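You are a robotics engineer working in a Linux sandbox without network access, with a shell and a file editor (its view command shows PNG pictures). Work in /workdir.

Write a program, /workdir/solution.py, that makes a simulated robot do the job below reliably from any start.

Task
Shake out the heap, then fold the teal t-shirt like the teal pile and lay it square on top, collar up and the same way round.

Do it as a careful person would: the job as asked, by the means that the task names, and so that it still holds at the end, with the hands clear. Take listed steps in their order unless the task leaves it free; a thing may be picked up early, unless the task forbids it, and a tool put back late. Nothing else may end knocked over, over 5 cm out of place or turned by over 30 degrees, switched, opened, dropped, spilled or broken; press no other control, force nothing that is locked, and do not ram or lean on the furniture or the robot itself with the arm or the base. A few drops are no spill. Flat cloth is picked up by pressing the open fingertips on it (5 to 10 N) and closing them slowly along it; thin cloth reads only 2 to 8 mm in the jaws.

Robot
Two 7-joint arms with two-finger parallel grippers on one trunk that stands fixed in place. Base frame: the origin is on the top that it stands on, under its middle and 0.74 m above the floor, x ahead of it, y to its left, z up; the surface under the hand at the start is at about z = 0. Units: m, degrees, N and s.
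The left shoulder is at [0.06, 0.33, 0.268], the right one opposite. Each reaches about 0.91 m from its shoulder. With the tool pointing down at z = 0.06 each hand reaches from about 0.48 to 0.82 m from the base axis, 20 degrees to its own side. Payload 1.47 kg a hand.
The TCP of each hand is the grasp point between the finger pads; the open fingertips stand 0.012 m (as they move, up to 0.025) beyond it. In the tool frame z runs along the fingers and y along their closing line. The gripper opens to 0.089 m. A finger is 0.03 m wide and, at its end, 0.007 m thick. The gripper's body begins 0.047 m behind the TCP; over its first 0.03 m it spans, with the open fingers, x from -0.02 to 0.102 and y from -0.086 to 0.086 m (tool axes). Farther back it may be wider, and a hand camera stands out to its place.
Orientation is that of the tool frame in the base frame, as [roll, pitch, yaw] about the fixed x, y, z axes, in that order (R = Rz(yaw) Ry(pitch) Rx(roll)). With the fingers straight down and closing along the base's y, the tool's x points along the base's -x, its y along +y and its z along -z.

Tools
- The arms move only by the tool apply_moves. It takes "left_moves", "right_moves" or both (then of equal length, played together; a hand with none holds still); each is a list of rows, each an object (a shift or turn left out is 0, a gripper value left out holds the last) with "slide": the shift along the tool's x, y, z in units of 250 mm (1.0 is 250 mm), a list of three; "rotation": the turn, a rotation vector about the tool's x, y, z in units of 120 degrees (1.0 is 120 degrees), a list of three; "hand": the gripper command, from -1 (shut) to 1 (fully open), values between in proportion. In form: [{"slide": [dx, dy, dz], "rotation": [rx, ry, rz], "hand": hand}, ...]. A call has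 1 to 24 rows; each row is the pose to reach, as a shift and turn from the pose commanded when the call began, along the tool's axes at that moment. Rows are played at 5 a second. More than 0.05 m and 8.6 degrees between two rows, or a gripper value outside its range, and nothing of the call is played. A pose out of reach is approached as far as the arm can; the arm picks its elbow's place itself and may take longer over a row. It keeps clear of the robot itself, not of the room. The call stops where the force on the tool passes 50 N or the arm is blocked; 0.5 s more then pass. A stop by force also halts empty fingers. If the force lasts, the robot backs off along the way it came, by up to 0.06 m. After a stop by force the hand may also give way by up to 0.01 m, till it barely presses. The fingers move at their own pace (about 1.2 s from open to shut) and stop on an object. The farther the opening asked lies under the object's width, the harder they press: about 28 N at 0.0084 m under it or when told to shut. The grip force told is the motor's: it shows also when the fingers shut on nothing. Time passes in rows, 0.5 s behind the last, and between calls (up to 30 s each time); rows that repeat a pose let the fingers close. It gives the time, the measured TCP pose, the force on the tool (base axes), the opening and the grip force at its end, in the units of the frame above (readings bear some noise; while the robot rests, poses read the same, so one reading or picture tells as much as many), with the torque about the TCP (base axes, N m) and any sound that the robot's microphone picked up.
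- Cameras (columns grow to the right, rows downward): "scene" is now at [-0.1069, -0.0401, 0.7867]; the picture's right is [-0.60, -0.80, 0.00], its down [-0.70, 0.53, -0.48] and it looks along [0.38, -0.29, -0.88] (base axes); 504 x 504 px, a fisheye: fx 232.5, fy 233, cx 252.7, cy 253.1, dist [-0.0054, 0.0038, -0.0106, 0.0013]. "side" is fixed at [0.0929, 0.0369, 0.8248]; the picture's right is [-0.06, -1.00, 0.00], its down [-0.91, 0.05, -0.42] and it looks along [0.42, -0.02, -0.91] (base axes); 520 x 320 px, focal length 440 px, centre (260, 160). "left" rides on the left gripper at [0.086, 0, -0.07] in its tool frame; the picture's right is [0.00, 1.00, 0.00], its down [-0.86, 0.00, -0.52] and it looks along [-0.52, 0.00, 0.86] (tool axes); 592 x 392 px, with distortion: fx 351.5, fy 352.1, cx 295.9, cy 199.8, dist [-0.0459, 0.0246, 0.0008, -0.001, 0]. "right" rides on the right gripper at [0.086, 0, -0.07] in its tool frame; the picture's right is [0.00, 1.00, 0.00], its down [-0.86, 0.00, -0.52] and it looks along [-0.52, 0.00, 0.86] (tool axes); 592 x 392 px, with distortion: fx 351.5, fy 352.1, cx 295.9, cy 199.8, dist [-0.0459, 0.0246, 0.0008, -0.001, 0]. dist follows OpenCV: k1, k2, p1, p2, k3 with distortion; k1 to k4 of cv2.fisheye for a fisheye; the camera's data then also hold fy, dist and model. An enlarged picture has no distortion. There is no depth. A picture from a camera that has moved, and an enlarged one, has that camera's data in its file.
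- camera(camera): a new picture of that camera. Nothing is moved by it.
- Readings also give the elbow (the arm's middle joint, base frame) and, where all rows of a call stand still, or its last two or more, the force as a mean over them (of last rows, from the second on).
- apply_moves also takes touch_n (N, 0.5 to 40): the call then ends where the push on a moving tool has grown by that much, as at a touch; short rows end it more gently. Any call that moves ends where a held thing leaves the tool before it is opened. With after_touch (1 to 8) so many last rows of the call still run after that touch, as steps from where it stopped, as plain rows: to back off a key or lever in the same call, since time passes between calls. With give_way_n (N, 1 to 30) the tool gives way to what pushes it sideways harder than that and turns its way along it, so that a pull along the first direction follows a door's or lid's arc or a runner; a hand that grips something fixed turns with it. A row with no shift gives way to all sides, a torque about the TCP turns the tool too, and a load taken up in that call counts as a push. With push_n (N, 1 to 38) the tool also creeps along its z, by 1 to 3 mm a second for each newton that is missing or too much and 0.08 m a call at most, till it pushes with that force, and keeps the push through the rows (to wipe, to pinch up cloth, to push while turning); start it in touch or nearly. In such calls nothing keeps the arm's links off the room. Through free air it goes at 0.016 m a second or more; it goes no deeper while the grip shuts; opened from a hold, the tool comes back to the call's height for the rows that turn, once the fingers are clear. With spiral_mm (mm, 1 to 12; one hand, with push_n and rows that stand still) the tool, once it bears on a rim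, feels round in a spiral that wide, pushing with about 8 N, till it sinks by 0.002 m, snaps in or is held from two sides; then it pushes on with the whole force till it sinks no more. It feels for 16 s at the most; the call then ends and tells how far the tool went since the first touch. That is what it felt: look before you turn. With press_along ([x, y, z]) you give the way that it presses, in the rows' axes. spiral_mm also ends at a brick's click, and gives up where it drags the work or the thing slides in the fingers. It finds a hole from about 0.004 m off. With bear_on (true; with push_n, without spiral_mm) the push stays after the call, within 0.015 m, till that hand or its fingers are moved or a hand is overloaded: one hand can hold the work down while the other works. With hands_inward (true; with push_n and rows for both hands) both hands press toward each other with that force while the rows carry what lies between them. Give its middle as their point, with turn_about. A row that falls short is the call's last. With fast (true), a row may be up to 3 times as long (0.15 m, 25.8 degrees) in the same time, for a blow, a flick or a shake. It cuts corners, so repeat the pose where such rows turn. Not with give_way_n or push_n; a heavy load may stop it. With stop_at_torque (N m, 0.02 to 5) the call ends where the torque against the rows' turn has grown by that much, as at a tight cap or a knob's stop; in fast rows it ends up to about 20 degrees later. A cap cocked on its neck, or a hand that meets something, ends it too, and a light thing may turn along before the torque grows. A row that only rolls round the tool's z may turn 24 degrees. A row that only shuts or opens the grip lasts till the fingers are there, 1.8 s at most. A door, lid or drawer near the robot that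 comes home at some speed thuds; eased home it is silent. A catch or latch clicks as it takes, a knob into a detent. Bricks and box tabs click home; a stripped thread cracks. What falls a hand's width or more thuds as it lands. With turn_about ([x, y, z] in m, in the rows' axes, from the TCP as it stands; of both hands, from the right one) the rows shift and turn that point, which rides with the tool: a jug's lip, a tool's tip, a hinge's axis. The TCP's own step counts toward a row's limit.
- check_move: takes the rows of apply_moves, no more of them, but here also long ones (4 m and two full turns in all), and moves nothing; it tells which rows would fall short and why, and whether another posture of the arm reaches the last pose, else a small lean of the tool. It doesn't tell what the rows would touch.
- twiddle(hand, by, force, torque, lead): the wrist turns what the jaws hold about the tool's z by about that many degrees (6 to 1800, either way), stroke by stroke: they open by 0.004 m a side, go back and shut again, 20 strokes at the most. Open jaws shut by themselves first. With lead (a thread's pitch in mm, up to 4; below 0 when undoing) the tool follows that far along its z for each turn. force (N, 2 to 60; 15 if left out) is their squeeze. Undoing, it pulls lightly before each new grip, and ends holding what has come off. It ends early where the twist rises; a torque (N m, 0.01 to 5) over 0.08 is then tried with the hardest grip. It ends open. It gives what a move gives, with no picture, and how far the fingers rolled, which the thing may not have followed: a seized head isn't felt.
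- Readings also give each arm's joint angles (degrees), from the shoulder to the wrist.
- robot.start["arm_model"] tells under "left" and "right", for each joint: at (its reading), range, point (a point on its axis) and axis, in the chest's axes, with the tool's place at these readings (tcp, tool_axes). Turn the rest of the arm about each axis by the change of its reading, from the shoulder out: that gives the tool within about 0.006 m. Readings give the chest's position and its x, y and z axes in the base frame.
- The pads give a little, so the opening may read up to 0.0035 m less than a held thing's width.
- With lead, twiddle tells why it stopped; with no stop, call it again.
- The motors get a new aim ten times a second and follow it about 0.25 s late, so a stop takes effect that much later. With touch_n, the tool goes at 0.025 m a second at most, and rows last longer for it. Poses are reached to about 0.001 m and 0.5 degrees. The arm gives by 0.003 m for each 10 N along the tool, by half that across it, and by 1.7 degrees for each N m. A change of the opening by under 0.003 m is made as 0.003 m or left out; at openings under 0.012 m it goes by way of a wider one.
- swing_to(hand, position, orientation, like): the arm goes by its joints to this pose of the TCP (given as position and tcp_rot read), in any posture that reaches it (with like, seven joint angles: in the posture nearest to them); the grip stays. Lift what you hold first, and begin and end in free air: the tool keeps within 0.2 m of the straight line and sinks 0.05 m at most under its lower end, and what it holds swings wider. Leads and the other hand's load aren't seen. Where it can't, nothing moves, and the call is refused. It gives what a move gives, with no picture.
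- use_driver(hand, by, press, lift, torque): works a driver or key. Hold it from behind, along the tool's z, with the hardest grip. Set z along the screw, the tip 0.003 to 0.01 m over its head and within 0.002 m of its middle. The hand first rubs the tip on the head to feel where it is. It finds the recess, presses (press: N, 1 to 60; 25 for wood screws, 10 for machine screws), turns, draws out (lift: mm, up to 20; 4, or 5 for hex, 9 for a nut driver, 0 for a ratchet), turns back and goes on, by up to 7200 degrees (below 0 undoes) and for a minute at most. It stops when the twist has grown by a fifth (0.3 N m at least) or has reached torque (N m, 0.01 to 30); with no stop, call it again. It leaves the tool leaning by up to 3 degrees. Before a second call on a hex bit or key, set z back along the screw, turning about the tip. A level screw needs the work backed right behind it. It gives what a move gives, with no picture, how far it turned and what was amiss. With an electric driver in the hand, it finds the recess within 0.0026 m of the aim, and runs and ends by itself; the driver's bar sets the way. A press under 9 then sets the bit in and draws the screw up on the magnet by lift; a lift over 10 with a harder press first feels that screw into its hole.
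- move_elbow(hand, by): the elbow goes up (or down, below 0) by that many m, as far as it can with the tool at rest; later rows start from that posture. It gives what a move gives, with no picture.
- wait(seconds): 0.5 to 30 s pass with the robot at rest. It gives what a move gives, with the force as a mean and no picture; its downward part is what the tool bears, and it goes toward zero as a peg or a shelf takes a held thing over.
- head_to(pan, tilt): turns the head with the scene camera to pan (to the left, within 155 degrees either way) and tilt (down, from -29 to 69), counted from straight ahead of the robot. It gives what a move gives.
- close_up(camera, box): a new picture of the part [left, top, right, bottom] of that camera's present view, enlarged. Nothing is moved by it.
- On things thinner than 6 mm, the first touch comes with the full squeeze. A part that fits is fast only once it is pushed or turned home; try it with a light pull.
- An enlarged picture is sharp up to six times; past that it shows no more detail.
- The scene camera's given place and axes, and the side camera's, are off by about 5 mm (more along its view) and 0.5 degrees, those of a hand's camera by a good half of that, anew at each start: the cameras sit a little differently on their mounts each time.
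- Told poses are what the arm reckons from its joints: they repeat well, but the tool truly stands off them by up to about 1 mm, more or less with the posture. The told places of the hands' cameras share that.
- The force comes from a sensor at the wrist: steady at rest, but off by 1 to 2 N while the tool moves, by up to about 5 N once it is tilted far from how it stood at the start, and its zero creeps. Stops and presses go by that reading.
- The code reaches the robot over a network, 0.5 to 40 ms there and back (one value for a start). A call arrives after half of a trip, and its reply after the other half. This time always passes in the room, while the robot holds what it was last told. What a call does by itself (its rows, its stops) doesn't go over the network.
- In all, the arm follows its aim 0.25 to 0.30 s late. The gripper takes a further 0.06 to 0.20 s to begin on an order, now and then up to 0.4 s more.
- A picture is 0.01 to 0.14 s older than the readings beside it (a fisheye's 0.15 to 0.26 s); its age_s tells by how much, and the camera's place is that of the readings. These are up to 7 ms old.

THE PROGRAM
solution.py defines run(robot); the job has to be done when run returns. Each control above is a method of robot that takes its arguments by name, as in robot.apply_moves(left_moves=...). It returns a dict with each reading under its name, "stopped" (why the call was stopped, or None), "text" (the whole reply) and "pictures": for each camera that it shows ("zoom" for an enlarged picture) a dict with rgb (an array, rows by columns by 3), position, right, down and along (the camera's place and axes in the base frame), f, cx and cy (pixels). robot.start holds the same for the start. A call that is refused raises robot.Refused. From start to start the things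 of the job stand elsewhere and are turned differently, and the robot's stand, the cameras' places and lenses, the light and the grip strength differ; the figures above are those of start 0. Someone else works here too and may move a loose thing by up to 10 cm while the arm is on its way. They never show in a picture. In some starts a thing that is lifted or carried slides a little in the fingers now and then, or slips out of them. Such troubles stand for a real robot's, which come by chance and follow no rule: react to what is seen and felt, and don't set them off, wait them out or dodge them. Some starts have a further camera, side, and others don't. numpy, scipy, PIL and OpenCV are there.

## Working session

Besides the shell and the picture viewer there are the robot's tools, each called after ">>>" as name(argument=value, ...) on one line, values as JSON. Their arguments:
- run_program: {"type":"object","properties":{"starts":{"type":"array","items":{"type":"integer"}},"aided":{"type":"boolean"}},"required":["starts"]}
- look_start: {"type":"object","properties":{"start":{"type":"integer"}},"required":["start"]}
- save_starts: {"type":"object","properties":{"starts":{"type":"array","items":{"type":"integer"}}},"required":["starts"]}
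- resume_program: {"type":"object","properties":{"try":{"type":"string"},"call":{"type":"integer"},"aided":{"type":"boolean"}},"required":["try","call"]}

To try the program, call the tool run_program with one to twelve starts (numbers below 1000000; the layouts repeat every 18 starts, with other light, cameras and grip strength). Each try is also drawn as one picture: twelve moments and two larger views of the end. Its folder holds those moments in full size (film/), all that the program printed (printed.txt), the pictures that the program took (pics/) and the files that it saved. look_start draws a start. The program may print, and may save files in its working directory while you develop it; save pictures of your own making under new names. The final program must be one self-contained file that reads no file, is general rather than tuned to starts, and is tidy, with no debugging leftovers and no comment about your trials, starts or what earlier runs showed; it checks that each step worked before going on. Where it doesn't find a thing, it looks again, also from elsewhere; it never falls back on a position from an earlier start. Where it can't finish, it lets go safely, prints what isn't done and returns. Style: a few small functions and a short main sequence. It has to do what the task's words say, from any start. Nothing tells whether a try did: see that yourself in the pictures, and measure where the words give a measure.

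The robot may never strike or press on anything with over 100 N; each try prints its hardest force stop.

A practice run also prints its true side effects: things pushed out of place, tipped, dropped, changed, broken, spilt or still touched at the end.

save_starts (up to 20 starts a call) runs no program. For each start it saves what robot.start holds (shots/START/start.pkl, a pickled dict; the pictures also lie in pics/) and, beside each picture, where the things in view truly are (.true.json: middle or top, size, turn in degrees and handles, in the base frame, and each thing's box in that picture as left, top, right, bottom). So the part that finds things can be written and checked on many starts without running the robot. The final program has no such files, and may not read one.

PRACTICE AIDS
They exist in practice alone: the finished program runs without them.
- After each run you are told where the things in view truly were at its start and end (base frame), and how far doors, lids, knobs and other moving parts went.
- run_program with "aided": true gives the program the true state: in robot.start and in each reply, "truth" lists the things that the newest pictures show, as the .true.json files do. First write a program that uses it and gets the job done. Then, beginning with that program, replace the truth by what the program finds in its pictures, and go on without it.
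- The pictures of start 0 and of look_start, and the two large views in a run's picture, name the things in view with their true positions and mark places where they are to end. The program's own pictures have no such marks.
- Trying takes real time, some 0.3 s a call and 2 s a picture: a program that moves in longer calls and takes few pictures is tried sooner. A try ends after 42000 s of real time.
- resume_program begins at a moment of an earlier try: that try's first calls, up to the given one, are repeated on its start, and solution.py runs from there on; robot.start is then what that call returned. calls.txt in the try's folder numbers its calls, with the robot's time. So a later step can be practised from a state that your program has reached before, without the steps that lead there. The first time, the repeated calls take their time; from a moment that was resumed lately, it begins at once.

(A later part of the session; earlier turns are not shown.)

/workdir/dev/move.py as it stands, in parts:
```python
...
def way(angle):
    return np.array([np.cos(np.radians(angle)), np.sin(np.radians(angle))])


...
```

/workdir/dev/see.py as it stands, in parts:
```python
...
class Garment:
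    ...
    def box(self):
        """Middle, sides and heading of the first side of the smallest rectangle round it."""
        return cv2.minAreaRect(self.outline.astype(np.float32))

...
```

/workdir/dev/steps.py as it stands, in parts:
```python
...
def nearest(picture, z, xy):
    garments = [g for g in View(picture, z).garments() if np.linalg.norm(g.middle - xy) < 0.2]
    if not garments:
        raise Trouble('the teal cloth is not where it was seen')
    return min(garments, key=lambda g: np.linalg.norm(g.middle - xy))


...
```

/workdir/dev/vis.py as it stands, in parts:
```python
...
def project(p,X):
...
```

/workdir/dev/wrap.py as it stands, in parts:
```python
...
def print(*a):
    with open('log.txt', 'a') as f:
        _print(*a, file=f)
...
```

```bash
cd /workdir && cat dev/var.py dev/pat.py dev/wrap.py; cat dev/t20.py dev/t28.py; diff <(cat dev/head.py dev/move.py dev/see.py dev/steps.py dev/var.py dev/wrap.py dev/pat.py) solution.py
```

```text
VAR = {0: dict(skew=4), 3: dict(skew=-4), 8: dict(skew=0), 1: dict(skew=-3), 5: dict(skew=3), 13: dict(skew=0)}

def square_up(job, variant):
    arms, pile = job.arms, job.pile
    out = {h: SIDE[h] * way(pile.heading + 90) for h in HANDS}
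    lean = 10

    def beside(h, along, face, z):
        """The hand with the face of its fingertips that far from the pile's middle line."""
        p = at(pile.middle + along * way(pile.heading) + (face + 0.007) * out[h], TIP + pile.height + z)
        tilt = -lean * out[h]
        tilt = tilt + needed_lean(h, p, tilt)
        return to(p - at(TIP * np.radians(tilt), 0), yaws[h], tilt, 0)

    yaws = {h: arms.best_yaw(h, pile.heading + 90, [(pile.middle + 0.11 * out[h], 0)]) for h in HANDS}
    print('yaws', yaws, {h: arms.pose[h][3] for h in HANDS})
    wide, half = pile.width / 2 + 0.04, pile.width / 2
    arms.move(FAST, **{h: [to(at(arms.pose[h], max(0.2, arms.pose[h][2]))), beside(h, 0.07, wide + 0.02, 0.13), beside(h, 0.07, wide, 0.06), to()] for h in HANDS})
    for along in (0.07, 0.03):
        if variant == 1:
            path = [(wide, -0.006), (half + 0.007, -0.006)]
        else:
            path = [(wide - 0.015, -0.006), (half + 0.012, -0.006), (half + 0.007, 0.01), (half - 0.004, 0.01)]
        arms.move(0.08, **{h: [beside(h, along, v, z) for v, z in path] + [to()] for h in HANDS})
        job.eyes.head()
        arms.move(0.08, **{h: [beside(h, along, half + 0.025, path[-1][1])] for h in HANDS})
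    arms.move(0.25, **{h: [beside(h, 0.03, wide, 0.13)] for h in HANDS})

def faults(job):
    for variant in (1, 2):
        STATE['robot'].tag = 'before%d' % variant; print('== before', variant)
        print(_faults(job))
        STATE['robot'].close_up(camera='scene', box=pile_box(job.pile))
        STATE['robot'].tag = 'pat%d' % variant; print('== pat', variant)
        try:
            for h in HANDS: job.arms.swing(h, READY[h], 180 * SIDE[h])
            square_up(job, variant)
        except Trouble as t:
            print('Trying pat:', t); let_go(job.arms)
    job.arms.park(['left'])
    job.arms.move(FAST, right=to(at(job.pile.middle - 0.15 * way(job.pile.heading + 90), 0.22), job.arms.best_yaw('right', job.pile.heading, [(job.pile.middle, 0)], -way(job.pile.heading + 90)), (0, 0)))
    side_view(job, 'peek'); STATE['robot'].tag = 'stack_faults'; print('== stack_faults')
    return _faults(job)


# ================================================================ development logging
import pickle, time, traceback
T0 = time.time()
_print = print
def print(*a):
    with open('log.txt', 'a') as f:
        _print(*a, file=f)
def R3(x):
    return np.round(np.array(x, float), 3).tolist()
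class Proxy:
    def __init__(self, robot):
        self.r, self.start, self.Refused, self.n, self.truth, self.tag = robot, robot.start, robot.Refused, 0, robot.start.get('truth'), 'start'
    def __getattr__(self, name):
        def call(**kw):
            self.n += 1
            r = getattr(self.r, name)(**kw)
            if name in ('camera', 'close_up'):
                p = next(iter(r['pictures'].values()))
                self.truth = r.get('truth')
                pickle.dump((p, self.truth, {k: v for k, v in STATE['arms'].reply.items() if k not in ('pictures', 'arm_model')}), open('s%03d_%s_%s.pkl' % (self.n, self.tag, kw['camera']), 'wb'))
            elif 'left_position' in r:
                print(' #%d %s%s t=%.1f real=%.0f' % (self.n, name[:5], ''.join(' ' + k for k in kw if k in ('push_n', 'fast')), r['time'], time.time() - T0),
                      *['| %s w=%.4f F=%s %s' % (R3(r[h + '_position']), r[h + '_gripper_width'], np.round(r[h + '_force']).astype(int).tolist(), np.round(r[h + '_joint angles']).astype(int).tolist()) for h in HANDS], r['stopped'] or '')
                for line in r['text'].splitlines():
                    if 'reach' in line or 'sound' in line or 'heard' in line:
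                        print('    !!', line[:300])
            return r
        return call
STATE = {}
STOP = True
P = {}
LIMIT = 400
def logged(name, after=None):
    f = globals()[name]
    def g(*a, **k):
        if after is None:
            print('==', name); STATE['robot'].tag = name
            if name == 'tuck' and STATE.get('injected') and STOP:
                raise RuntimeError('recovered')
        out = f(*a, **k)
        if after: after(out, *a)
        return out
    globals()[name] = g
for n in ('shake_out', 'lay_flat', 'tuck', 'lift_strip', 'stack', 'let_go'):
    logged(n)
logged('offset', lambda o, *a: print('   offset', R3(o[0]), 'agreement %.2f' % o[1], 'spot', R3(a[2])))
logged('camera_error', lambda o, *a: print('   camera error', R3(o * 1000)))
logged('free_table', lambda o, *a: print('   free', R3(o)))
def thing(name):
    c = [t for t in (STATE['robot'].truth or []) if t['name'] == name]
    return max(c, key=lambda t: t['centre'][2]) if c else None
_look = Job.look
def look(job):
    STATE['robot'].tag = 'look'
    if 'job' not in STATE:
        STATE['job'] = job; p = job.pile
        print('PILE', R3(p.middle), R3([p.heading, p.length, p.width, p.height, p.motif_area * 100]), 'head error', R3(job.eyes.head_error), 'neck', R3(job.neck), 'left', R3(job.left), thing('folded teal t-shirt'))
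    s, b = _look(job)
    if job.arms.reply['time'] > LIMIT:
        raise RuntimeError('time limit')
    text = 'LOOK area %.3f motif %s %.4f' % (s.area, s.motif is not None and R3(s.motif), s.motif_area)
    if b is not None:
        m = (s.middle if s.motif is None else s.motif) @ b.across
        text += ' fault %.4f w %.3f head %.1f len %.3f corners %s hem %s most %s' % (b.fault, b.width, heading(b.along), np.ptp(b.u), R3([b.corner(1), b.corner(-1)]), R3([b.corner(k) @ b.across - m for k in (1, -1)]), R3([b.v.max() - m, b.v.min() - m]))
    print(text)
    t = thing('teal t-shirt')
    if t: print('    truth', {k: t[k] for k in ('own_corners', 'neck', 'top_z', 'lies_open')})
    return s, b
Job.look = look
_init = Arms.__init__
def init(self, robot):
    _init(self, robot); STATE['arms'] = self
Arms.__init__ = init
IDS = {0: [0.4493, 0.1116, 0.2817, 0.3525, -0.171, 0.3416], 1: [0.3374, 0.1991, 0.3409, 0.4472, -0.1194, 0.2699], 2: [0.3794, 0.0972, 0.3516, 0.3522, -0.1713, 0.3548], 3: [0.4471, 0.1196, 0.2644, 0.3343, -0.2045, 0.3672], 4: [0.377, 0.1064, 0.3706, 0.3363, -0.2008, 0.3724], 5: [0.3828, 0.0813, 0.3071, 0.348, -0.1794, 0.371], 6: [0.4452, 0.1273, 0.2731, 0.3628, -0.1473, 0.3148], 7: [0.3292, 0.2123, 0.3706, 0.4362, -0.1546, 0.2765], 8: [0.3859, 0.0686, 0.3318, 0.3697, -0.2784, 0.3023], 9: [0.377, 0.1056, 0.3497, 0.4062, -0.2219, 0.3019], 10: [0.4355, 0.1576, 0.2983, 0.4967, -0.336, 0.2717], 11: [0.4519, 0.0992, 0.2627, 0.3278, -0.2144, 0.362], 12: [0.4366, 0.1538, 0.282, 0.4063, -0.2208, 0.3146], 13: [0.3709, 0.1227, 0.3644, 0.3401, -0.1942, 0.3401], 14: [0.3826, 0.087, 0.3375, 0.3983, -0.2348, 0.3144], 15: [0.385, 0.0712, 0.3329, 0.3845, -0.2572, 0.3523], 16: [0.3864, 0.062, 0.3372, 0.3978, -0.2365, 0.2824], 17: [0.3703, 0.1279, 0.3047, 0.382, -0.2597, 0.2933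]}
def side_view(job, tag):
    arms, pile = job.arms, job.pile
    STATE['robot'].tag = tag
    back = arms.pose['right'].copy()
    out = way(pile.heading + 90)
    arms.move(FAST, right=[to(at(pile.middle - 0.2 * out + 0.02 * way(pile.heading), 0.2), tilt=40 * out), to(at(pile.middle - 0.17 * out + 0.02 * way(pile.heading), 0.115)), to(), to()])
    job.eyes.hand('right')
    arms.move(FAST, right=[to(at(arms.pose['right'], 0.2)), to(back[:3], tilt=back[4:])])
_faults = faults
def faults(job):
    side_view(job, 'peek'); STATE['robot'].tag = 'stack_faults'; print('== stack_faults')
    return _faults(job)
def pile_box(p):
    pic = STATE['robot'].camera(camera='scene')['pictures']['scene']
    u, v = project(dict(pic, dist=None), at(p.middle, 0.04))
    d = np.hypot(u - pic['cx'], v - pic['cy']); k = np.arctan(d / pic['f']) * pic['f'] / d
    u, v = pic['cx'] + k * (u - pic['cx']), pic['cy'] + k * (v - pic['cy'])
    return [int(u - 50), int(v - 50), int(u + 50), int(v + 50)]
def resumed(job, arms):
    job.arms, job.step, job.repeats, job.released, job.stacked = arms, None, 0, [], False
    for h in HANDS:
        arms.pose[h][3] = yaw_at(h, arms.pose[h], SIDE[h] * arms.reply[h + '_joint angles'][6]) + (arms.pose[h][3] - yaw_at(h, arms.pose[h], SIDE[h] * arms.reply[h + '_joint angles'][6]) + 180) % 360 - 180
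    job.eyes = e = Eyes.__new__(Eyes); e.arms, e.robot, e.pan = arms, arms.robot, -3
    e.head_error, e.error = np.array(SAVED['head']), {h: np.array(v) / 1000 for h, v in zip(HANDS, SAVED['cams'])}
    job.pile = p = Pile.__new__(Pile); p.eyes = e
    p.middle = np.array(SAVED['middle']); p.heading, p.length, p.width, p.height, p.motif_area = SAVED['pile']; p.motif_area /= 100
    p.seen = nearest(e.head(), p.height, p.middle); p.motif = p.middle - 0.064 * way(p.heading)
    job.neck, job.left = np.array(SAVED['neck']), SAVED['left']
_check = Arms.check_hold
def check_hold(arms):
    tag = STATE['robot'].tag
    STATE[tag] = STATE.get(tag, 0) + 1
    if 'slip' in P and P['slip'][:2] == (tag, STATE[tag]):
        print('INJECTED SLIP', P['slip']); STATE['injected'] = True
        arms.move(**{h: [to(grip=0.03), to(), to(), to(), to(), to()] for h in P['slip'][2]})
        arms.move(**{h: [to(grip=0)] for h in P['slip'][2]})
    _check(arms)
Arms.check_hold = check_hold
_run = run
def run(robot):
    STATE['box'] = pile_box
    here = np.array(robot.start['left_position'] + robot.start['right_position'])
    sid = min(IDS, key=lambda i: np.abs(np.array(IDS[i]) - here).sum())
    P.update(VAR.get(sid, {})); print('VARIANT', sid, P)
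    if robot.start['time'] > 1:
        P.update(RES); print('RESUMED', P)
        robot.start['pictures'] = {'scene': robot.camera(camera='scene')['pictures']['scene']}
        Job.__init__ = resumed
    STATE['robot'] = Proxy(robot)
    try:
        _run(STATE['robot'])
    except Exception:
        print(traceback.format_exc()); _print(traceback.format_exc()[-600:])
    r = STATE['robot']; r.tag = 'end'
    if 'job' in STATE:
        p = STATE['job'].pile
        r.close_up(camera='scene', box=pile_box(p))
        S, T = thing('teal t-shirt'), thing('folded teal t-shirt')
        if S:
            loc = lambda q: R3([(q[:2] - p.middle) @ way(p.heading), (q[:2] - p.middle) @ way(p.heading + 90), q[2]])
            print('END neck', loc(S['neck']), 'corners', [loc(q) for q in S['corners']], 'own', [loc(q) for q in S['own_corners']], S['top_z'])
    _print(''.join(l for l in open('log.txt') if l.startswith(('Trying', 'Not', 'The shirt', 'END')))[-700:])
"""t20.py RUN...: unaided runs: final top view in the frame of the pile as first seen, with measures"""
import sys,glob,json,cv2,numpy as np; sys.path.insert(0,'/workdir/dev'); import vis
exec(''.join(open('/workdir/dev/%s.py'%n).read() for n in ('head','move','see','steps')))
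def load(f):
    p=json.load(open(f[:-3]+'json')); p['rgb']=cv2.imread(f)[:,:,::-1].copy(); p['position']=np.array(p['position']); return p
def rect(p,c,ang,z,res=0.001,h=0.15):
    a=np.arange(h,-h,-res); U,V=np.meshgrid(a,a,indexing='ij')
    P=c+U[...,None]*way(ang)+V[...,None]*way(ang+90)
    uv=project(p,np.dstack([P,np.full(U.shape,z)])).astype(np.float32)
    im=cv2.remap(p['rgb'][:,:,::-1].copy(),uv,None,cv2.INTER_CUBIC)
    im=np.clip(im*min(2.5,200/np.percentile(im,90)),0,255).astype(np.uint8)
    px=lambda u,v:(int(round((h-v)/res)),int(round((h-u)/res)))
    cv2.rectangle(im,px(0.107,0.088),px(-0.107,-0.088),(255,255,0),1)
    cv2.rectangle(im,px(0.1145+0.015,0.0945+0.015),px(-0.1145-0.015,-0.0945-0.015),(0,0,255),1)
    return im
ims=[];labels=[]
for d in sum([sorted(glob.glob('/workdir/runs/%s*/'%r)) for r in sys.argv[1:]],[]):
    ps=[load(f) for f in sorted(glob.glob(d+'pics/*_left.png'))]
    tops=[p for p in ps if abs(p['position'][2]-0.44)<0.006]; ends=[p for p in ps if abs(p['position'][2]-0.46)<0.006]
    if not ends: print(d,'no end'); continue
    xy=tops[1]['position'][:2]-(0.11,0)
    top=nearest(tops[1],0.038,xy); m,sides,ang=top.box(); m=np.array(m)
    q=max(range(4),key=lambda k:way(ang+90*k)@(m-top.motif)); ang+=90*q
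    for p in ends:
        g=nearest(p,0.06,xy); u,v=(g.outline-m)@way(ang),(g.outline-m)@way(ang+90); b=g.box()
        w=lambda lo,hi:'%+.0f/%+.0f'%(1000*v[(u>lo)&(u<hi)].max(),1000*v[(u>lo)&(u<hi)].min())
        print(d[14:-1],'pile %.0fx%.0f'%(1000*sides[q%2],1000*sides[1-q%2]),'u %+.0f/%+.0f'%(1000*u.max(),1000*u.min()),'v far',w(0.02,0.2),'near',w(-0.2,-0.07),'box %.0fx%.0f turn %+.1f fill %.2f'%(1000*max(b[1]),1000*min(b[1]),(b[2]-ang+45)%90-45,g.area/np.prod(b[1])),'print %+.0f %+.0f'%(1000*(g.motif-top.motif)@way(ang),1000*(g.motif-top.motif)@way(ang+90)))
        ims.append(rect(p,m,ang,0.06)); labels.append(d[14:-1])
vis.sheet(ims,6 if len(ims)>8 else 3 if len(ims)<7 else 4,labels=labels)
"""t28.py RUN...: flat / one side / strip / final, aligned on collar and print, with edge distances"""
import sys,glob,json,pickle,cv2,numpy as np; sys.path.insert(0,'/workdir/dev'); import vis
exec(''.join(open('/workdir/dev/%s.py'%n).read() for n in ('head','move','see','steps')))
def load(f):
    if f.endswith('pkl'): return pickle.load(open(f,'rb'))[0]
    p=json.load(open(f[:-3]+'json')); p['rgb']=cv2.imread(f)[:,:,::-1].copy(); p['position']=np.array(p['position']); return p
def pics(d):
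    if glob.glob(d+'*.pkl'):
        heads=[load(f) for f in sorted(glob.glob(d+'*look_scene.pkl'))][2:5]; lefts=[load(f) for f in sorted(glob.glob(d+'*_left.pkl'))]
    else:
        heads=[load(f) for f in sorted(glob.glob(d+'pics/*zoom.png'))][-4:-1]; lefts=[load(f) for f in sorted(glob.glob(d+'pics/*_left.png'))]
    return heads,[p for p in lefts if abs(p['position'][2]-0.44)<0.006],[p for p in lefts if abs(p['position'][2]-0.46)<0.008]
def frame(g,ang):
    al,ac=way(ang),way(ang+90); pk=[]
    for s in (1,-1):
        q=g.outline[abs((g.outline-g.motif)@ac-s*0.05)<0.022]; pk.append(q[q@al>(q@al).max()-0.004].mean(0))
    c=(pk[0]+pk[1])/2
    return c,heading(c-g.motif),np.linalg.norm(pk[0]-pk[1])
def rect(p,c,ang,z,res=0.00125):
    U,V=np.meshgrid(np.arange(0.02,-0.25,-res),np.arange(0.13,-0.13,-res),indexing='ij')
    P=c+U[...,None]*way(ang)+V[...,None]*way(ang+90)
    im=cv2.remap(p['rgb'][:,:,::-1].copy(),project(p,np.dstack([P,np.full(U.shape,z)])).astype(np.float32),None,cv2.INTER_CUBIC)
    im=np.clip(im*min(2.5,200/np.percentile(im,90)),0,255).astype(np.uint8)
    for v in (0.09,-0.09): cv2.line(im,(int((0.13-v)/res),0),(int((0.13-v)/res),300),(255,255,0))
    return im
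cols=[];T=[]
for d in sum([sorted(glob.glob('/workdir/runs/%s*/'%r)) for r in sys.argv[1:]],[]):
    heads,tops,ends=pics(d)
    if not ends or len(heads)<3: continue
    xy=tops[1]['position'][:2]-(0.11,0); top=nearest(tops[1],0.038,xy); m,sides,pa=top.box(); m=np.array(m); pa+=90*max(range(4),key=lambda k:way(pa+90*k)@(m-top.motif))
    col=[];text='%-17s'%d[14:-1];row=[]
    for k,(p,z,ang) in enumerate([(h,0.008,30) for h in heads]+[(ends[0],0.06,pa)]):
        g=nearest(p,z,xy) if k==3 else [g for g in View(p,z).garments() if g.area>0.055][0]
        c,a,gap=frame(g,ang); u,v=(g.outline-c)@way(a),(g.outline-c)@way(a+90)
        e=lambda lo,hi:(1000*v[(u>lo)&(u<hi)].max(),1000*v[(u>lo)&(u<hi)].min())
        if k==1: text+=' one %+.0f %+.0f'%(e(-0.06,0)[0],e(-0.23,-0.2)[0]); row+=[e(-0.06,0)[0],e(-0.23,-0.2)[0]]
        if k>=2: text+=' | %s sh %+.0f/%+.0f mid %+.0f/%+.0f fold %+.0f/%+.0f gap %.0f'%(('strip','final')[k-2],*e(-0.06,0),*e(-0.12,-0.08),*e(-0.22,-0.19),1000*gap); row+=[*e(-0.06,0),*e(-0.12,-0.08),*e(-0.22,-0.19),1000*gap]
        if k==2: text+=' hem %+.0f/%+.0f'%e(-0.42,-0.38); row+=e(-0.42,-0.38)
        if k==3: text+=' off %+.0f %+.0f turn %+.1f'%(1000*(c-m)@way(pa),1000*(c-m)@way(pa+90),(a-pa+180)%360-180); row+=[1000*(c-m)@way(pa),1000*(c-m)@way(pa+90),(a-pa+180)%360-180]
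        col.append(rect(p,c,a,z))
    print(text); T.append(row); im=np.vstack(col); cv2.putText(im,d[14:-1].replace('_start',' '),(3,12),0,0.45,(0,255,255)); cols.append(im)
print(np.round(np.mean(T,0)).astype(int).tolist()); print(np.round(np.std(T,0)).astype(int).tolist())
c,a,gap=frame(top,pa); u,v=(top.outline-c)@way(a),(top.outline-c)@way(a+90)
print('pile itself sh %+.0f/%+.0f mid %+.0f/%+.0f fold %+.0f/%+.0f gap %.0f off %.0f'%(*e(-0.06,0),*e(-0.12,-0.08),*e(-0.22,-0.19),1000*gap,1000*(c-m)@way(pa)))
cv2.imwrite('/workdir/tmp/v.png',np.hstack(cols[-9:]))
679c679
<     across = heading(body.middle_at(body.u.max() - 0.05) - middle) + 93     # the right hand's pinch, made first, draws it askew
---
>     across = heading(body.middle_at(body.u.max() - 0.05) - middle) + 93 + P.get('skew', 0)     # the right hand's pinch, made first, draws it askew
```

>>> run_program(starts=[0,1,3,5,8,13], aided=true)

```text
start 0: the program ran to its end; ended at 230 s after 143 calls; force stops 0; side effects: none; picture: runs/028_start0/film.png
truly, at the start (base frame, m): teal t-shirt middle [0.441, -0.067, 0.032], its own corners (two of the hem, then the upper outer ends) [[0.445, -0.146, 0.001], [0.436, -0.074, 0.001], [0.539, -0.018, 0.001], [0.364, -0.122, 0.001]], the middle of its top edge [0.463, 0.017, 0.005], 21% lying open; folded teal t-shirt middle [0.304, 0.184, 0.031], turned -110.0 degrees; folded teal t-shirt middle [0.303, 0.191, 0.01], turned -113.0 degrees; laundry tray middle [0.619, 0.245, 0.03], turned -90.0 degrees; storm peg middle [0.42, 0.37, 0.008], turned -100.0 degrees; storm peg middle [0.36, 0.37, 0.008], turned -82.0 degrees; peg tin middle [0.25, 0.37, 0.02], turned -90.0 degrees
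truly, at the end (base frame, m): teal t-shirt middle [0.296, 0.186, 0.053], its own corners (two of the hem, then the upper outer ends) [[0.405, 0.244, 0.052], [0.378, 0.128, 0.054], [0.33, 0.139, 0.064], [0.34, 0.155, 0.051]], the middle of its top edge [0.392, 0.126, 0.043], 31% lying open; folded orange shorts middle [0.329, -0.624, 0.024], turned -89.0 degrees; storm peg middle [0.36, 0.37, 0.008], turned -82.0 degrees; folded orange shorts middle [0.31, -0.627, 0.008], turned -91.0 degrees; peg tin middle [0.25, 0.37, 0.02], turned -90.0 degrees; storm peg middle [0.42, 0.37, 0.008], turned -100.0 degrees; folded teal t-shirt middle [0.304, 0.185, 0.031], turned -109.0 degrees; folded teal t-shirt middle [0.303, 0.191, 0.01], turned -113.0 degrees; orange shorts middle [0.614, -0.599, 0.038], its own corners (two of the hem, then the upper outer ends) [[0.568, -0.589, 0.005], [0.577, -0.719, 0.005], [0.682, -0.717, 0.01], [0.707, -0.569, 0.006]], the middle of its top edge [0.634, -0.675, 0.005], 18% lying open; laundry tray middle [0.62, -0.62, 0.03], turned -90.0 degrees; laundry tray middle [0.619, 0.245, 0.03], turned -90.0 degrees
The shirt lies folded on the pile.
END neck [0.1, -0.027, 0.043] corners [[0.091, -0.113, 0.053], [0.095, 0.075, 0.044], [-0.116, 0.08, 0.063], [-0.108, -0.086, 0.06]] own [[0.072, 0.089, 0.052], [0.087, -0.03, 0.054], [0.038, -0.036, 0.064], [0.042, -0.017, 0.051]] 0.079

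start 1: the program ran to its end; ended at 229 s after 144 calls; force stops 0; side effects: none; picture: runs/028_start1/film.png
truly, at the start (base frame, m): teal t-shirt middle [0.441, 0.033, 0.032], its own corners (two of the hem, then the upper outer ends) [[0.445, -0.046, 0.001], [0.436, 0.026, 0.001], [0.539, 0.082, 0.001], [0.364, -0.022, 0.001]], the middle of its top edge [0.463, 0.117, 0.005], 21% lying open; folded teal t-shirt middle [0.319, 0.274, 0.031], turned -91.0 degrees; folded teal t-shirt middle [0.318, 0.276, 0.01], turned -93.0 degrees; storm peg middle [0.36, 0.47, 0.008], turned -82.0 degrees; storm peg middle [0.42, 0.47, 0.008], turned -100.0 degrees; peg tin middle [0.25, 0.47, 0.02], turned -90.0 degrees; laundry tray middle [0.597, 0.339, 0.03], turned -88.0 degrees
truly, at the end (base frame, m): teal t-shirt middle [0.311, 0.276, 0.055], its own corners (two of the hem, then the upper outer ends) [[0.395, 0.315, 0.053], [0.383, 0.243, 0.055], [0.375, 0.267, 0.055], [0.35, 0.288, 0.052]], the middle of its top edge [0.42, 0.286, 0.043], 27% lying open; folded orange shorts middle [0.329, -0.524, 0.024], turned -89.0 degrees; folded orange shorts middle [0.31, -0.527, 0.008], turned -91.0 degrees; storm peg middle [0.36, 0.47, 0.008], turned -82.0 degrees; peg tin middle [0.25, 0.47, 0.02], turned -90.0 degrees; folded teal t-shirt middle [0.319, 0.274, 0.031], turned -90.0 degrees; storm peg middle [0.42, 0.47, 0.008], turned -100.0 degrees; folded teal t-shirt middle [0.318, 0.276, 0.01], turned -93.0 degrees; orange shorts middle [0.614, -0.499, 0.038], its own corners (two of the hem, then the upper outer ends) [[0.568, -0.489, 0.005], [0.577, -0.619, 0.005], [0.682, -0.617, 0.01], [0.707, -0.469, 0.006]], the middle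 of its top edge [0.634, -0.575, 0.005], 18% lying open; laundry tray middle [0.597, 0.339, 0.03], turned -88.0 degrees; laundry tray middle [0.62, -0.52, 0.03], turned -90.0 degrees
The shirt lies folded on the pile.
END neck [0.1, 0.012, 0.043] corners [[-0.108, -0.087, 0.061], [0.105, -0.081, 0.053], [0.09, 0.095, 0.068], [-0.11, 0.085, 0.057]] own [[0.075, 0.041, 0.053], [0.063, -0.031, 0.055], [0.055, -0.007, 0.055], [0.03, 0.014, 0.052]] 0.081

start 3: the program ran to its end; ended at 226 s after 142 calls; force stops 0; side effects: none; picture: runs/028_start3/film.png
truly, at the start (base frame, m): teal t-shirt middle [0.459, -0.073, 0.032], its own corners (two of the hem, then the upper outer ends) [[0.455, 0.006, 0.001], [0.464, -0.066, 0.001], [0.361, -0.123, 0.001], [0.536, -0.018, 0.001]], the middle of its top edge [0.437, -0.157, 0.005], 20% lying open; folded teal t-shirt middle [0.306, 0.182, 0.031], turned -103.0 degrees; folded teal t-shirt middle [0.304, 0.184, 0.01], turned -105.0 degrees; laundry tray middle [0.61, 0.212, 0.03], turned -91.0 degrees; storm peg middle [0.42, 0.37, 0.008], turned -100.0 degrees; storm peg middle [0.36, 0.37, 0.008], turned -82.0 degrees; peg tin middle [0.25, 0.37, 0.02], turned -90.0 degrees
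truly, at the end (base frame, m): teal t-shirt middle [0.296, 0.185, 0.055], its own corners (two of the hem, then the upper outer ends) [[0.413, 0.223, 0.047], [0.379, 0.124, 0.049], [0.334, 0.139, 0.057], [0.337, 0.17, 0.053]], the middle of its top edge [0.404, 0.18, 0.043], 27% lying open; folded orange shorts middle [0.329, -0.624, 0.024], turned -89.0 degrees; storm peg middle [0.36, 0.37, 0.008], turned -82.0 degrees; folded orange shorts middle [0.309, -0.627, 0.008], turned -91.0 degrees; peg tin middle [0.25, 0.37, 0.02], turned -90.0 degrees; storm peg middle [0.42, 0.37, 0.008], turned -100.0 degrees; folded teal t-shirt middle [0.306, 0.183, 0.031], turned -103.0 degrees; folded teal t-shirt middle [0.304, 0.184, 0.01], turned -105.0 degrees; orange shorts middle [0.613, -0.6, 0.038], its own corners (two of the hem, then the upper outer ends) [[0.568, -0.589, 0.005], [0.577, -0.719, 0.005], [0.681, -0.718, 0.01], [0.707, -0.57, 0.006]], the middle of its top edge [0.634, -0.675, 0.005], 18% lying open; laundry tray middle [0.62, -0.62, 0.03], turned -90.0 degrees
The shirt lies folded on the pile.
END neck [0.093, 0.019, 0.043] corners [[0.097, -0.081, 0.073], [0.086, 0.095, 0.052], [-0.116, 0.082, 0.062], [-0.112, -0.084, 0.059]] own [[0.092, 0.063, 0.047], [0.081, -0.041, 0.049], [0.034, -0.037, 0.057], [0.03, -0.006, 0.053]] 0.076

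start 5: the program ran to its end; ended at 215 s after 143 calls; force stops 0; side effects: none; picture: runs/028_start5/film.png
truly, at the start (base frame, m): teal t-shirt middle [0.441, -0.067, 0.032], its own corners (two of the hem, then the upper outer ends) [[0.445, -0.146, 0.001], [0.436, -0.074, 0.001], [0.539, -0.018, 0.001], [0.364, -0.122, 0.001]], the middle of its top edge [0.463, 0.017, 0.005], 21% lying open; folded teal t-shirt middle [0.288, 0.194, 0.031], turned -97.0 degrees; folded teal t-shirt middle [0.287, 0.191, 0.01], turned -100.0 degrees; laundry tray middle [0.61, 0.256, 0.03], turned -89.0 degrees; storm peg middle [0.36, 0.37, 0.008], turned -82.0 degrees; storm peg middle [0.42, 0.37, 0.008], turned -100.0 degrees; peg tin middle [0.25, 0.37, 0.02], turned -90.0 degrees
truly, at the end (base frame, m): teal t-shirt middle [0.278, 0.198, 0.057], its own corners (two of the hem, then the upper outer ends) [[0.354, 0.256, 0.047], [0.329, 0.172, 0.049], [0.328, 0.181, 0.061], [0.316, 0.221, 0.06]], the middle of its top edge [0.395, 0.195, 0.043], 29% lying open; folded orange shorts middle [0.329, -0.624, 0.024], turned -89.0 degrees; storm peg middle [0.36, 0.37, 0.008], turned -82.0 degrees; folded orange shorts middle [0.31, -0.627, 0.008], turned -91.0 degrees; peg tin middle [0.25, 0.37, 0.02], turned -90.0 degrees; storm peg middle [0.42, 0.37, 0.008], turned -100.0 degrees; folded teal t-shirt middle [0.288, 0.195, 0.031], turned -95.0 degrees; folded teal t-shirt middle [0.287, 0.191, 0.01], turned -100.0 degrees; orange shorts middle [0.614, -0.599, 0.038], its own corners (two of the hem, then the upper outer ends) [[0.568, -0.589, 0.005], [0.577, -0.719, 0.005], [0.682, -0.717, 0.01], [0.707, -0.569, 0.006]], the middle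 of its top edge [0.634, -0.675, 0.005], 18% lying open; laundry tray middle [0.62, -0.62, 0.03], turned -90.0 degrees; laundry tray middle [0.61, 0.256, 0.03], turned -89.0 degrees
The shirt lies folded on the pile.
END neck [0.106, 0.011, 0.043] corners [[0.102, -0.104, 0.041], [0.088, 0.098, 0.052], [-0.11, 0.083, 0.051], [-0.107, -0.087, 0.054]] own [[0.059, 0.067, 0.047], [0.043, -0.019, 0.049], [0.041, -0.01, 0.061], [0.025, 0.029, 0.06]] 0.083

start 8: the program ran to its end; ended at 231 s after 144 calls; force stops 0; side effects: none; picture: runs/028_start8/film.png
truly, at the start (base frame, m): teal t-shirt middle [0.441, -0.067, 0.032], its own corners (two of the hem, then the upper outer ends) [[0.445, -0.146, 0.001], [0.436, -0.074, 0.001], [0.539, -0.018, 0.001], [0.364, -0.122, 0.001]], the middle of its top edge [0.463, 0.017, 0.005], 21% lying open; folded teal t-shirt middle [0.302, 0.167, 0.031], turned -69.0 degrees; folded teal t-shirt middle [0.3, 0.171, 0.01], turned -71.0 degrees; laundry tray middle [0.603, 0.247, 0.03], turned -93.0 degrees; folded orange shorts middle [0.329, -0.624, 0.024], turned -89.0 degrees; storm peg middle [0.36, 0.37, 0.008], turned -82.0 degrees; storm peg middle [0.42, 0.37, 0.008], turned -100.0 degrees; folded orange shorts middle [0.309, -0.627, 0.008], turned -91.0 degrees
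truly, at the end (base frame, m): teal t-shirt middle [0.294, 0.166, 0.054], its own corners (two of the hem, then the upper outer ends) [[0.349, 0.255, 0.047], [0.382, 0.17, 0.053], [0.364, 0.186, 0.055], [0.342, 0.195, 0.049]], the middle of its top edge [0.402, 0.199, 0.043], 30% lying open; folded orange shorts middle [0.329, -0.624, 0.024], turned -89.0 degrees; storm peg middle [0.36, 0.37, 0.008], turned -82.0 degrees; folded orange shorts middle [0.309, -0.627, 0.008], turned -91.0 degrees; peg tin middle [0.25, 0.37, 0.02], turned -90.0 degrees; storm peg middle [0.42, 0.37, 0.008], turned -100.0 degrees; folded teal t-shirt middle [0.302, 0.167, 0.031], turned -68.0 degrees; folded teal t-shirt middle [0.3, 0.171, 0.01], turned -71.0 degrees; orange shorts middle [0.613, -0.6, 0.038], its own corners (two of the hem, then the upper outer ends) [[0.568, -0.589, 0.005], [0.577, -0.719, 0.005], [0.681, -0.718, 0.01], [0.707, -0.57, 0.006]], the middle of its top edge [0.634, -0.675, 0.005], 18% lying open; laundry tray middle [0.62, -0.62, 0.03], turned -90.0 degrees; laundry tray middle [0.603, 0.247, 0.03], turned -93.0 degrees
The shirt lies folded on the pile.
END neck [0.103, -0.009, 0.043] corners [[-0.104, -0.093, 0.047], [0.096, -0.1, 0.066], [0.089, 0.096, 0.059], [-0.114, 0.089, 0.057]] own [[0.076, 0.063, 0.047], [0.074, -0.028, 0.053], [0.063, -0.007, 0.055], [0.046, 0.01, 0.049]] 0.075

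start 13: the program ran to its end; ended at 224 s after 142 calls; force stops 0; side effects: none; picture: runs/028_start13/film.png
truly, at the start (base frame, m): teal t-shirt middle [0.459, -0.073, 0.032], its own corners (two of the hem, then the upper outer ends) [[0.455, 0.006, 0.001], [0.464, -0.066, 0.001], [0.361, -0.123, 0.001], [0.536, -0.018, 0.001]], the middle of its top edge [0.437, -0.157, 0.005], 20% lying open; folded teal t-shirt middle [0.302, 0.146, 0.031], turned -94.0 degrees; folded teal t-shirt middle [0.3, 0.145, 0.01], turned -96.0 degrees; storm peg middle [0.36, 0.37, 0.008], turned -82.0 degrees; storm peg middle [0.42, 0.37, 0.008], turned -100.0 degrees; laundry tray middle [0.602, 0.236, 0.03], turned -96.0 degrees; peg tin middle [0.25, 0.37, 0.02], turned -90.0 degrees
truly, at the end (base frame, m): teal t-shirt middle [0.29, 0.144, 0.056], its own corners (two of the hem, then the upper outer ends) [[0.378, 0.204, 0.046], [0.361, 0.108, 0.049], [0.353, 0.111, 0.054], [0.325, 0.16, 0.052]], the middle of its top edge [0.403, 0.147, 0.043], 28% lying open; folded orange shorts middle [0.329, -0.624, 0.024], turned -89.0 degrees; storm peg middle [0.36, 0.37, 0.008], turned -82.0 degrees; folded orange shorts middle [0.309, -0.627, 0.008], turned -91.0 degrees; peg tin middle [0.25, 0.37, 0.02], turned -90.0 degrees; storm peg middle [0.42, 0.37, 0.008], turned -100.0 degrees; folded teal t-shirt middle [0.302, 0.146, 0.031], turned -94.0 degrees; orange shorts middle [0.613, -0.6, 0.038], its own corners (two of the hem, then the upper outer ends) [[0.568, -0.589, 0.005], [0.577, -0.719, 0.005], [0.681, -0.718, 0.01], [0.707, -0.57, 0.006]], the middle of its top edge [0.634, -0.675, 0.005], 18% lying open; folded teal t-shirt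 middle [0.3, 0.145, 0.01], turned -96.0 degrees; laundry tray middle [0.62, -0.62, 0.03], turned -90.0 degrees; laundry tray middle [0.602, 0.236, 0.03], turned -96.0 degrees
The shirt lies folded on the pile.
END neck [0.102, 0.009, 0.043] corners [[-0.101, -0.093, 0.062], [0.091, -0.096, 0.043], [0.093, 0.09, 0.058], [-0.111, 0.085, 0.065]] own [[0.074, 0.065, 0.046], [0.061, -0.032, 0.049], [0.053, -0.029, 0.054], [0.023, 0.019, 0.052]] 0.078
```

```bash
cd /workdir && ls runs/028_start0/*.pkl | tail -30; for s in 0 1 3 5 8 13; do echo == $s; grep -E "^\[|Trying|yaws|VARIANT" runs/028_start$s/log.txt; done; cat dev/vis.py
cat > dev/t29.py <<'EOF'
"""t29.py RUN: before1 / before2 / final top views in pile frame"""
import sys,glob,json,pickle,cv2,numpy as np; sys.path.insert(0,'/workdir/dev'); import vis
exec(''.join(open('/workdir/dev/%s.py'%n).read() for n in ('head','move','see','steps')))
def load(f): return pickle.load(open(f,'rb'))[0]
def rect(p,c,ang,z,res=0.0012,h=0.15):
    a=np.arange(h,-h,-res); U,V=np.meshgrid(a,a,indexing='ij')
    P=c+U[...,None]*way(ang)+V[...,None]*way(ang+90)
    uv=project(p,np.dstack([P,np.full(U.shape,z)])).astype(np.float32)
    im=cv2.remap(p['rgb'][:,:,::-1].copy(),uv,None,cv2.INTER_CUBIC)
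    im=np.clip(im*min(2.5,200/np.percentile(im,90)),0,255).astype(np.uint8)
    px=lambda u,v:(int(round((h-v)/res)),int(round((h-u)/res)))
    cv2.rectangle(im,px(0.1145+0.015,0.0945+0.015),px(-0.1145-0.015,-0.0945-0.015),(0,0,255),1)
    return im
cols=[]
for d in sorted(glob.glob('/workdir/runs/%s*/'%sys.argv[1])):
    ps=[load(f) for f in sorted(glob.glob(d+'*_left.pkl'))]
    tops=[p for p in ps if abs(p['position'][2]-0.44)<0.006]; ends=[p for p in ps if abs(p['position'][2]-0.46)<0.008]
    xy=tops[1]['position'][:2]-(0.11,0)
    top=nearest(tops[1],0.038,xy); m,sides,ang=top.box(); m=np.array(m)
    q=max(range(4),key=lambda k:way(ang+90*k)@(m-top.motif)); ang+=90*q
    col=[]
    for p in ends:
        g=nearest(p,0.06,xy); u,v=(g.outline-m)@way(ang),(g.outline-m)@way(ang+90); b=g.box()
        w=lambda lo,hi:'%+.0f/%+.0f'%(1000*v[(u>lo)&(u<hi)].max(),1000*v[(u>lo)&(u<hi)].min())
        print(d[14:-1],'u %+.0f/%+.0f'%(1000*u.max(),1000*u.min()),'v far',w(0.02,0.2),'near',w(-0.2,-0.07),'box %.0fx%.0f turn %+.1f fill %.2f'%(1000*max(b[1]),1000*min(b[1]),(b[2]-ang+45)%90-45,g.area/np.prod(b[1])),'print %+.0f %+.0f'%(1000*(g.motif-top.motif)@way(ang),1000*(g.motif-top.motif)@way(ang+90)))
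        col.append(rect(p,m,ang,0.06))
    im=np.vstack(col); cv2.putText(im,d[14:-1],(3,12),0,0.45,(0,255,255)); cols.append(im)
h=max(c.shape[0] for c in cols)
cv2.imwrite('/workdir/tmp/v.png',np.hstack([np.pad(c,((0,h-c.shape[0]),(0,0),(0,0))) for c in cols]))
EOF
python dev/t29.py 028
```

```text
runs/028_start0/s020_shake_out_left.pkl
runs/028_start0/s021_shake_out_right.pkl
runs/028_start0/s029_shake_out_scene.pkl
runs/028_start0/s034_look_scene.pkl
runs/028_start0/s038_lay_flat_left.pkl
runs/028_start0/s039_lay_flat_right.pkl
runs/028_start0/s049_look_scene.pkl
runs/028_start0/s053_tuck_left.pkl
runs/028_start0/s054_tuck_right.pkl
runs/028_start0/s062_look_scene.pkl
runs/028_start0/s066_tuck_left.pkl
runs/028_start0/s067_tuck_right.pkl
runs/028_start0/s075_look_scene.pkl
runs/028_start0/s079_lift_strip_left.pkl
runs/028_start0/s080_lift_strip_right.pkl
runs/028_start0/s091_stack_scene.pkl
runs/028_start0/s101_before1_left.pkl
runs/028_start0/s103_before1_scene.pkl
runs/028_start0/s104_before1_scene.pkl
runs/028_start0/s109_pat1_scene.pkl
runs/028_start0/s112_pat1_scene.pkl
runs/028_start0/s118_before2_left.pkl
runs/028_start0/s120_before2_scene.pkl
runs/028_start0/s121_before2_scene.pkl
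runs/028_start0/s126_pat2_scene.pkl
runs/028_start0/s129_pat2_scene.pkl
runs/028_start0/s135_peek_right.pkl
runs/028_start0/s140_stack_faults_left.pkl
runs/028_start0/s142_end_scene.pkl
runs/028_start0/s143_end_scene.pkl
== 0
VARIANT 0 {'skew': 4}
['it sticks out by 2.3 cm']
yaws {'left': np.float64(159.86370849609375), 'right': np.float64(-200.13629150390625)} {'left': np.float64(180.0), 'right': np.float64(-180.0)}
[]
yaws {'left': np.float64(159.86370849609375), 'right': np.float64(-200.13629150390625)} {'left': np.float64(180.0), 'right': np.float64(-180.0)}
== 1
VARIANT 1 {'skew': -3}
[]
yaws {'left': np.float64(180.0), 'right': np.float64(-180.0)} {'left': np.float64(180.0), 'right': np.float64(-180.0)}
[]
yaws {'left': np.float64(180.0), 'right': np.float64(-180.0)} {'left': np.float64(180.0), 'right': np.float64(-180.0)}
== 3
VARIANT 3 {'skew': -4}
[]
yaws {'left': np.float64(166.90809631347656), 'right': np.float64(-193.09190368652344)} {'left': np.float64(180.0), 'right': np.float64(-180.0)}
[]
yaws {'left': np.float64(166.90809631347656), 'right': np.float64(-193.09190368652344)} {'left': np.float64(180.0), 'right': np.float64(-180.0)}
== 5
VARIANT 5 {'skew': 3}
[]
yaws {'left': np.float64(173.9275360107422), 'right': np.float64(-186.0724639892578)} {'left': np.float64(180.0), 'right': np.float64(-180.0)}
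[]
yaws {'left': np.float64(173.9275360107422), 'right': np.float64(-186.0724639892578)} {'left': np.float64(180.0), 'right': np.float64(-180.0)}
== 8
VARIANT 8 {'skew': 0}
[]
yaws {'left': np.float64(202.2490119934082), 'right': np.float64(-157.7509880065918)} {'left': np.float64(180.0), 'right': np.float64(-180.0)}
[]
yaws {'left': np.float64(202.2490119934082), 'right': np.float64(-157.7509880065918)} {'left': np.float64(180.0), 'right': np.float64(-180.0)}
== 13
VARIANT 13 {'skew': 0}
[]
yaws {'left': np.float64(177.56334686279297), 'right': np.float64(-182.43665313720703)} {'left': np.float64(180.0), 'right': np.float64(-180.0)}
[]
yaws {'left': np.float64(177.56334686279297), 'right': np.float64(-182.43665313720703)} {'left': np.float64(180.0), 'right': np.float64(-180.0)}
import numpy as np, cv2, json, pickle, glob
def load(path):
    p=json.load(open(path[:-4]+'.json')); p={k:(np.array(v) if isinstance(v,list) else v) for k,v in p.items()}
    p['rgb']=cv2.imread(path)[:,:,::-1].copy(); return p
def project(p,X):
    d=np.asarray(X,float)-p['position']
    x,y,z=d@p['right'],d@p['down'],d@p['along']
    x,y=x/z,y/z
    if p.get('model')=='fisheye':
        r=np.hypot(x,y)+1e-12; t=np.arctan(r); k=p['dist']; s=t*(1+k[0]*t**2+k[1]*t**4+k[2]*t**6+k[3]*t**8)/r; x,y=x*s,y*s
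    elif p.get('model')=='radial':
        k1,k2,p1,p2,k3=p['dist']; r2=x*x+y*y; s=1+k1*r2+k2*r2**2+k3*r2**3
        x,y=x*s+2*p1*x*y+p2*(r2+2*x*x),y*s+p1*(r2+2*y*y)+2*p2*x*y
    return np.stack([p['f']*x+p['cx'],p.get('fy',p['f'])*y+p['cy']],-1)
def top(p,x0=0.05,x1=0.85,y0=-0.6,y1=0.4,res=0.002,z=0.0,grid=True,marks=()):
    xs=np.arange(x1,x0,-res); ys=np.arange(y1,y0,-res)
    X,Y=np.meshgrid(xs,ys,indexing='ij')
    uv=project(p,np.stack([X,Y,np.full_like(X,z)],-1)).astype(np.float32)
    im=cv2.remap(p['rgb'][:,:,::-1].copy(),uv[...,0],uv[...,1],cv2.INTER_CUBIC)
    px=lambda q:(int(round((y1-q[1])/res)),int(round((x1-q[0])/res)))
    if grid:
        for x in np.arange(np.ceil(x0*10)/10,x1,0.1):
            cv2.putText(im,'%.1f'%x,(0,px((x,0))[1]+4),0,0.4,(0,0,255),1)
            for y in np.arange(np.ceil(y0*10)/10,y1,0.1): cv2.drawMarker(im,px((x,y)),(0,0,255),cv2.MARKER_CROSS,5)
        for y in np.arange(np.ceil(y0*10)/10,y1,0.1): cv2.putText(im,'%.1f'%y,(px((0,y))[0]-12,12),0,0.4,(0,0,255),1)
    for i,m in enumerate(marks):
        cv2.circle(im,px(m),3,(255,0,255),-1); cv2.putText(im,str(i),(px(m)[0]+4,px(m)[1]),0,0.45,(255,255,255),1)
    return im
def sheet(ims,cols,path='/workdir/tmp/v.png',scale=1.0,labels=None):
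    h=max(i.shape[0] for i in ims); w=max(i.shape[1] for i in ims)
    rows=(len(ims)+cols-1)//cols; out=np.zeros((rows*h,cols*w,3),np.uint8)
    for k,i in enumerate(ims): out[k//cols*h:k//cols*h+i.shape[0],k%cols*w:k%cols*w+i.shape[1]]=i
    if scale!=1: out=cv2.resize(out,None,fx=scale,fy=scale,interpolation=cv2.INTER_AREA)
    for k,l in enumerate(labels or []): cv2.putText(out,str(l),(int(k%cols*w*scale)+3,int((k//cols+1)*h*scale)-5),0,0.45,(0,255,255),1)
    cv2.imwrite(path,out)
028_start0 u +118/-115 v far +105/-114 near +93/-93 box 232x219 turn +1.5 fill 0.83 print +1 -6
028_start0 u +116/-118 v far +107/-108 near +94/-92 box 231x216 turn +3.7 fill 0.84 print -1 -5
028_start0 u +116/-117 v far +103/-110 near +93/-93 box 231x215 turn +2.5 fill 0.85 print +1 -7
028_start1 u +119/-115 v far +100/-90 near +88/-84 box 231x191 turn +1.9 fill 0.89 print -1 -1
028_start1 u +121/-115 v far +102/-90 near +88/-86 box 233x192 turn +1.9 fill 0.88 print -1 -1
028_start1 u +121/-115 v far +96/-88 near +88/-86 box 233x185 turn +1.9 fill 0.91 print -1 -2
028_start13 u +117/-117 v far +98/-98 near +85/-94 box 230x196 turn +2.5 fill 0.89 print -1 -7
028_start13 u +117/-116 v far +96/-97 near +85/-94 box 230x192 turn +2.5 fill 0.90 print -1 -7
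028_start13 u +117/-116 v far +92/-97 near +85/-94 box 230x188 turn +2.5 fill 0.91 print -1 -7
028_start3 u +113/-113 v far +97/-93 near +82/-83 box 223x190 turn +2.4 fill 0.87 print -7 +4
028_start3 u +111/-114 v far +96/-92 near +82/-82 box 222x189 turn +2.0 fill 0.88 print -7 +4
028_start3 u +113/-113 v far +94/-92 near +82/-83 box 224x186 turn +2.0 fill 0.88 print -6 +4
028_start5 u +121/-117 v far +97/-102 near +85/-88 box 233x203 turn +2.6 fill 0.87 print +1 -5
028_start5 u +122/-121 v far +99/-96 near +85/-88 box 244x195 turn -0.2 fill 0.87 print -0 -5
028_start5 u +122/-121 v far +97/-97 near +83/-89 box 234x201 turn +4.6 fill 0.87 print +1 -6
028_start8 u +115/-116 v far +102/-104 near +90/-89 box 230x206 turn +0.9 fill 0.88 print -4 -5
028_start8 u +116/-117 v far +99/-102 near +89/-90 box 231x201 turn +2.2 fill 0.88 print -3 -5
028_start8 u +115/-117 v far +99/-100 near +89/-90 box 231x199 turn +0.6 fill 0.89 print -4 -5
```

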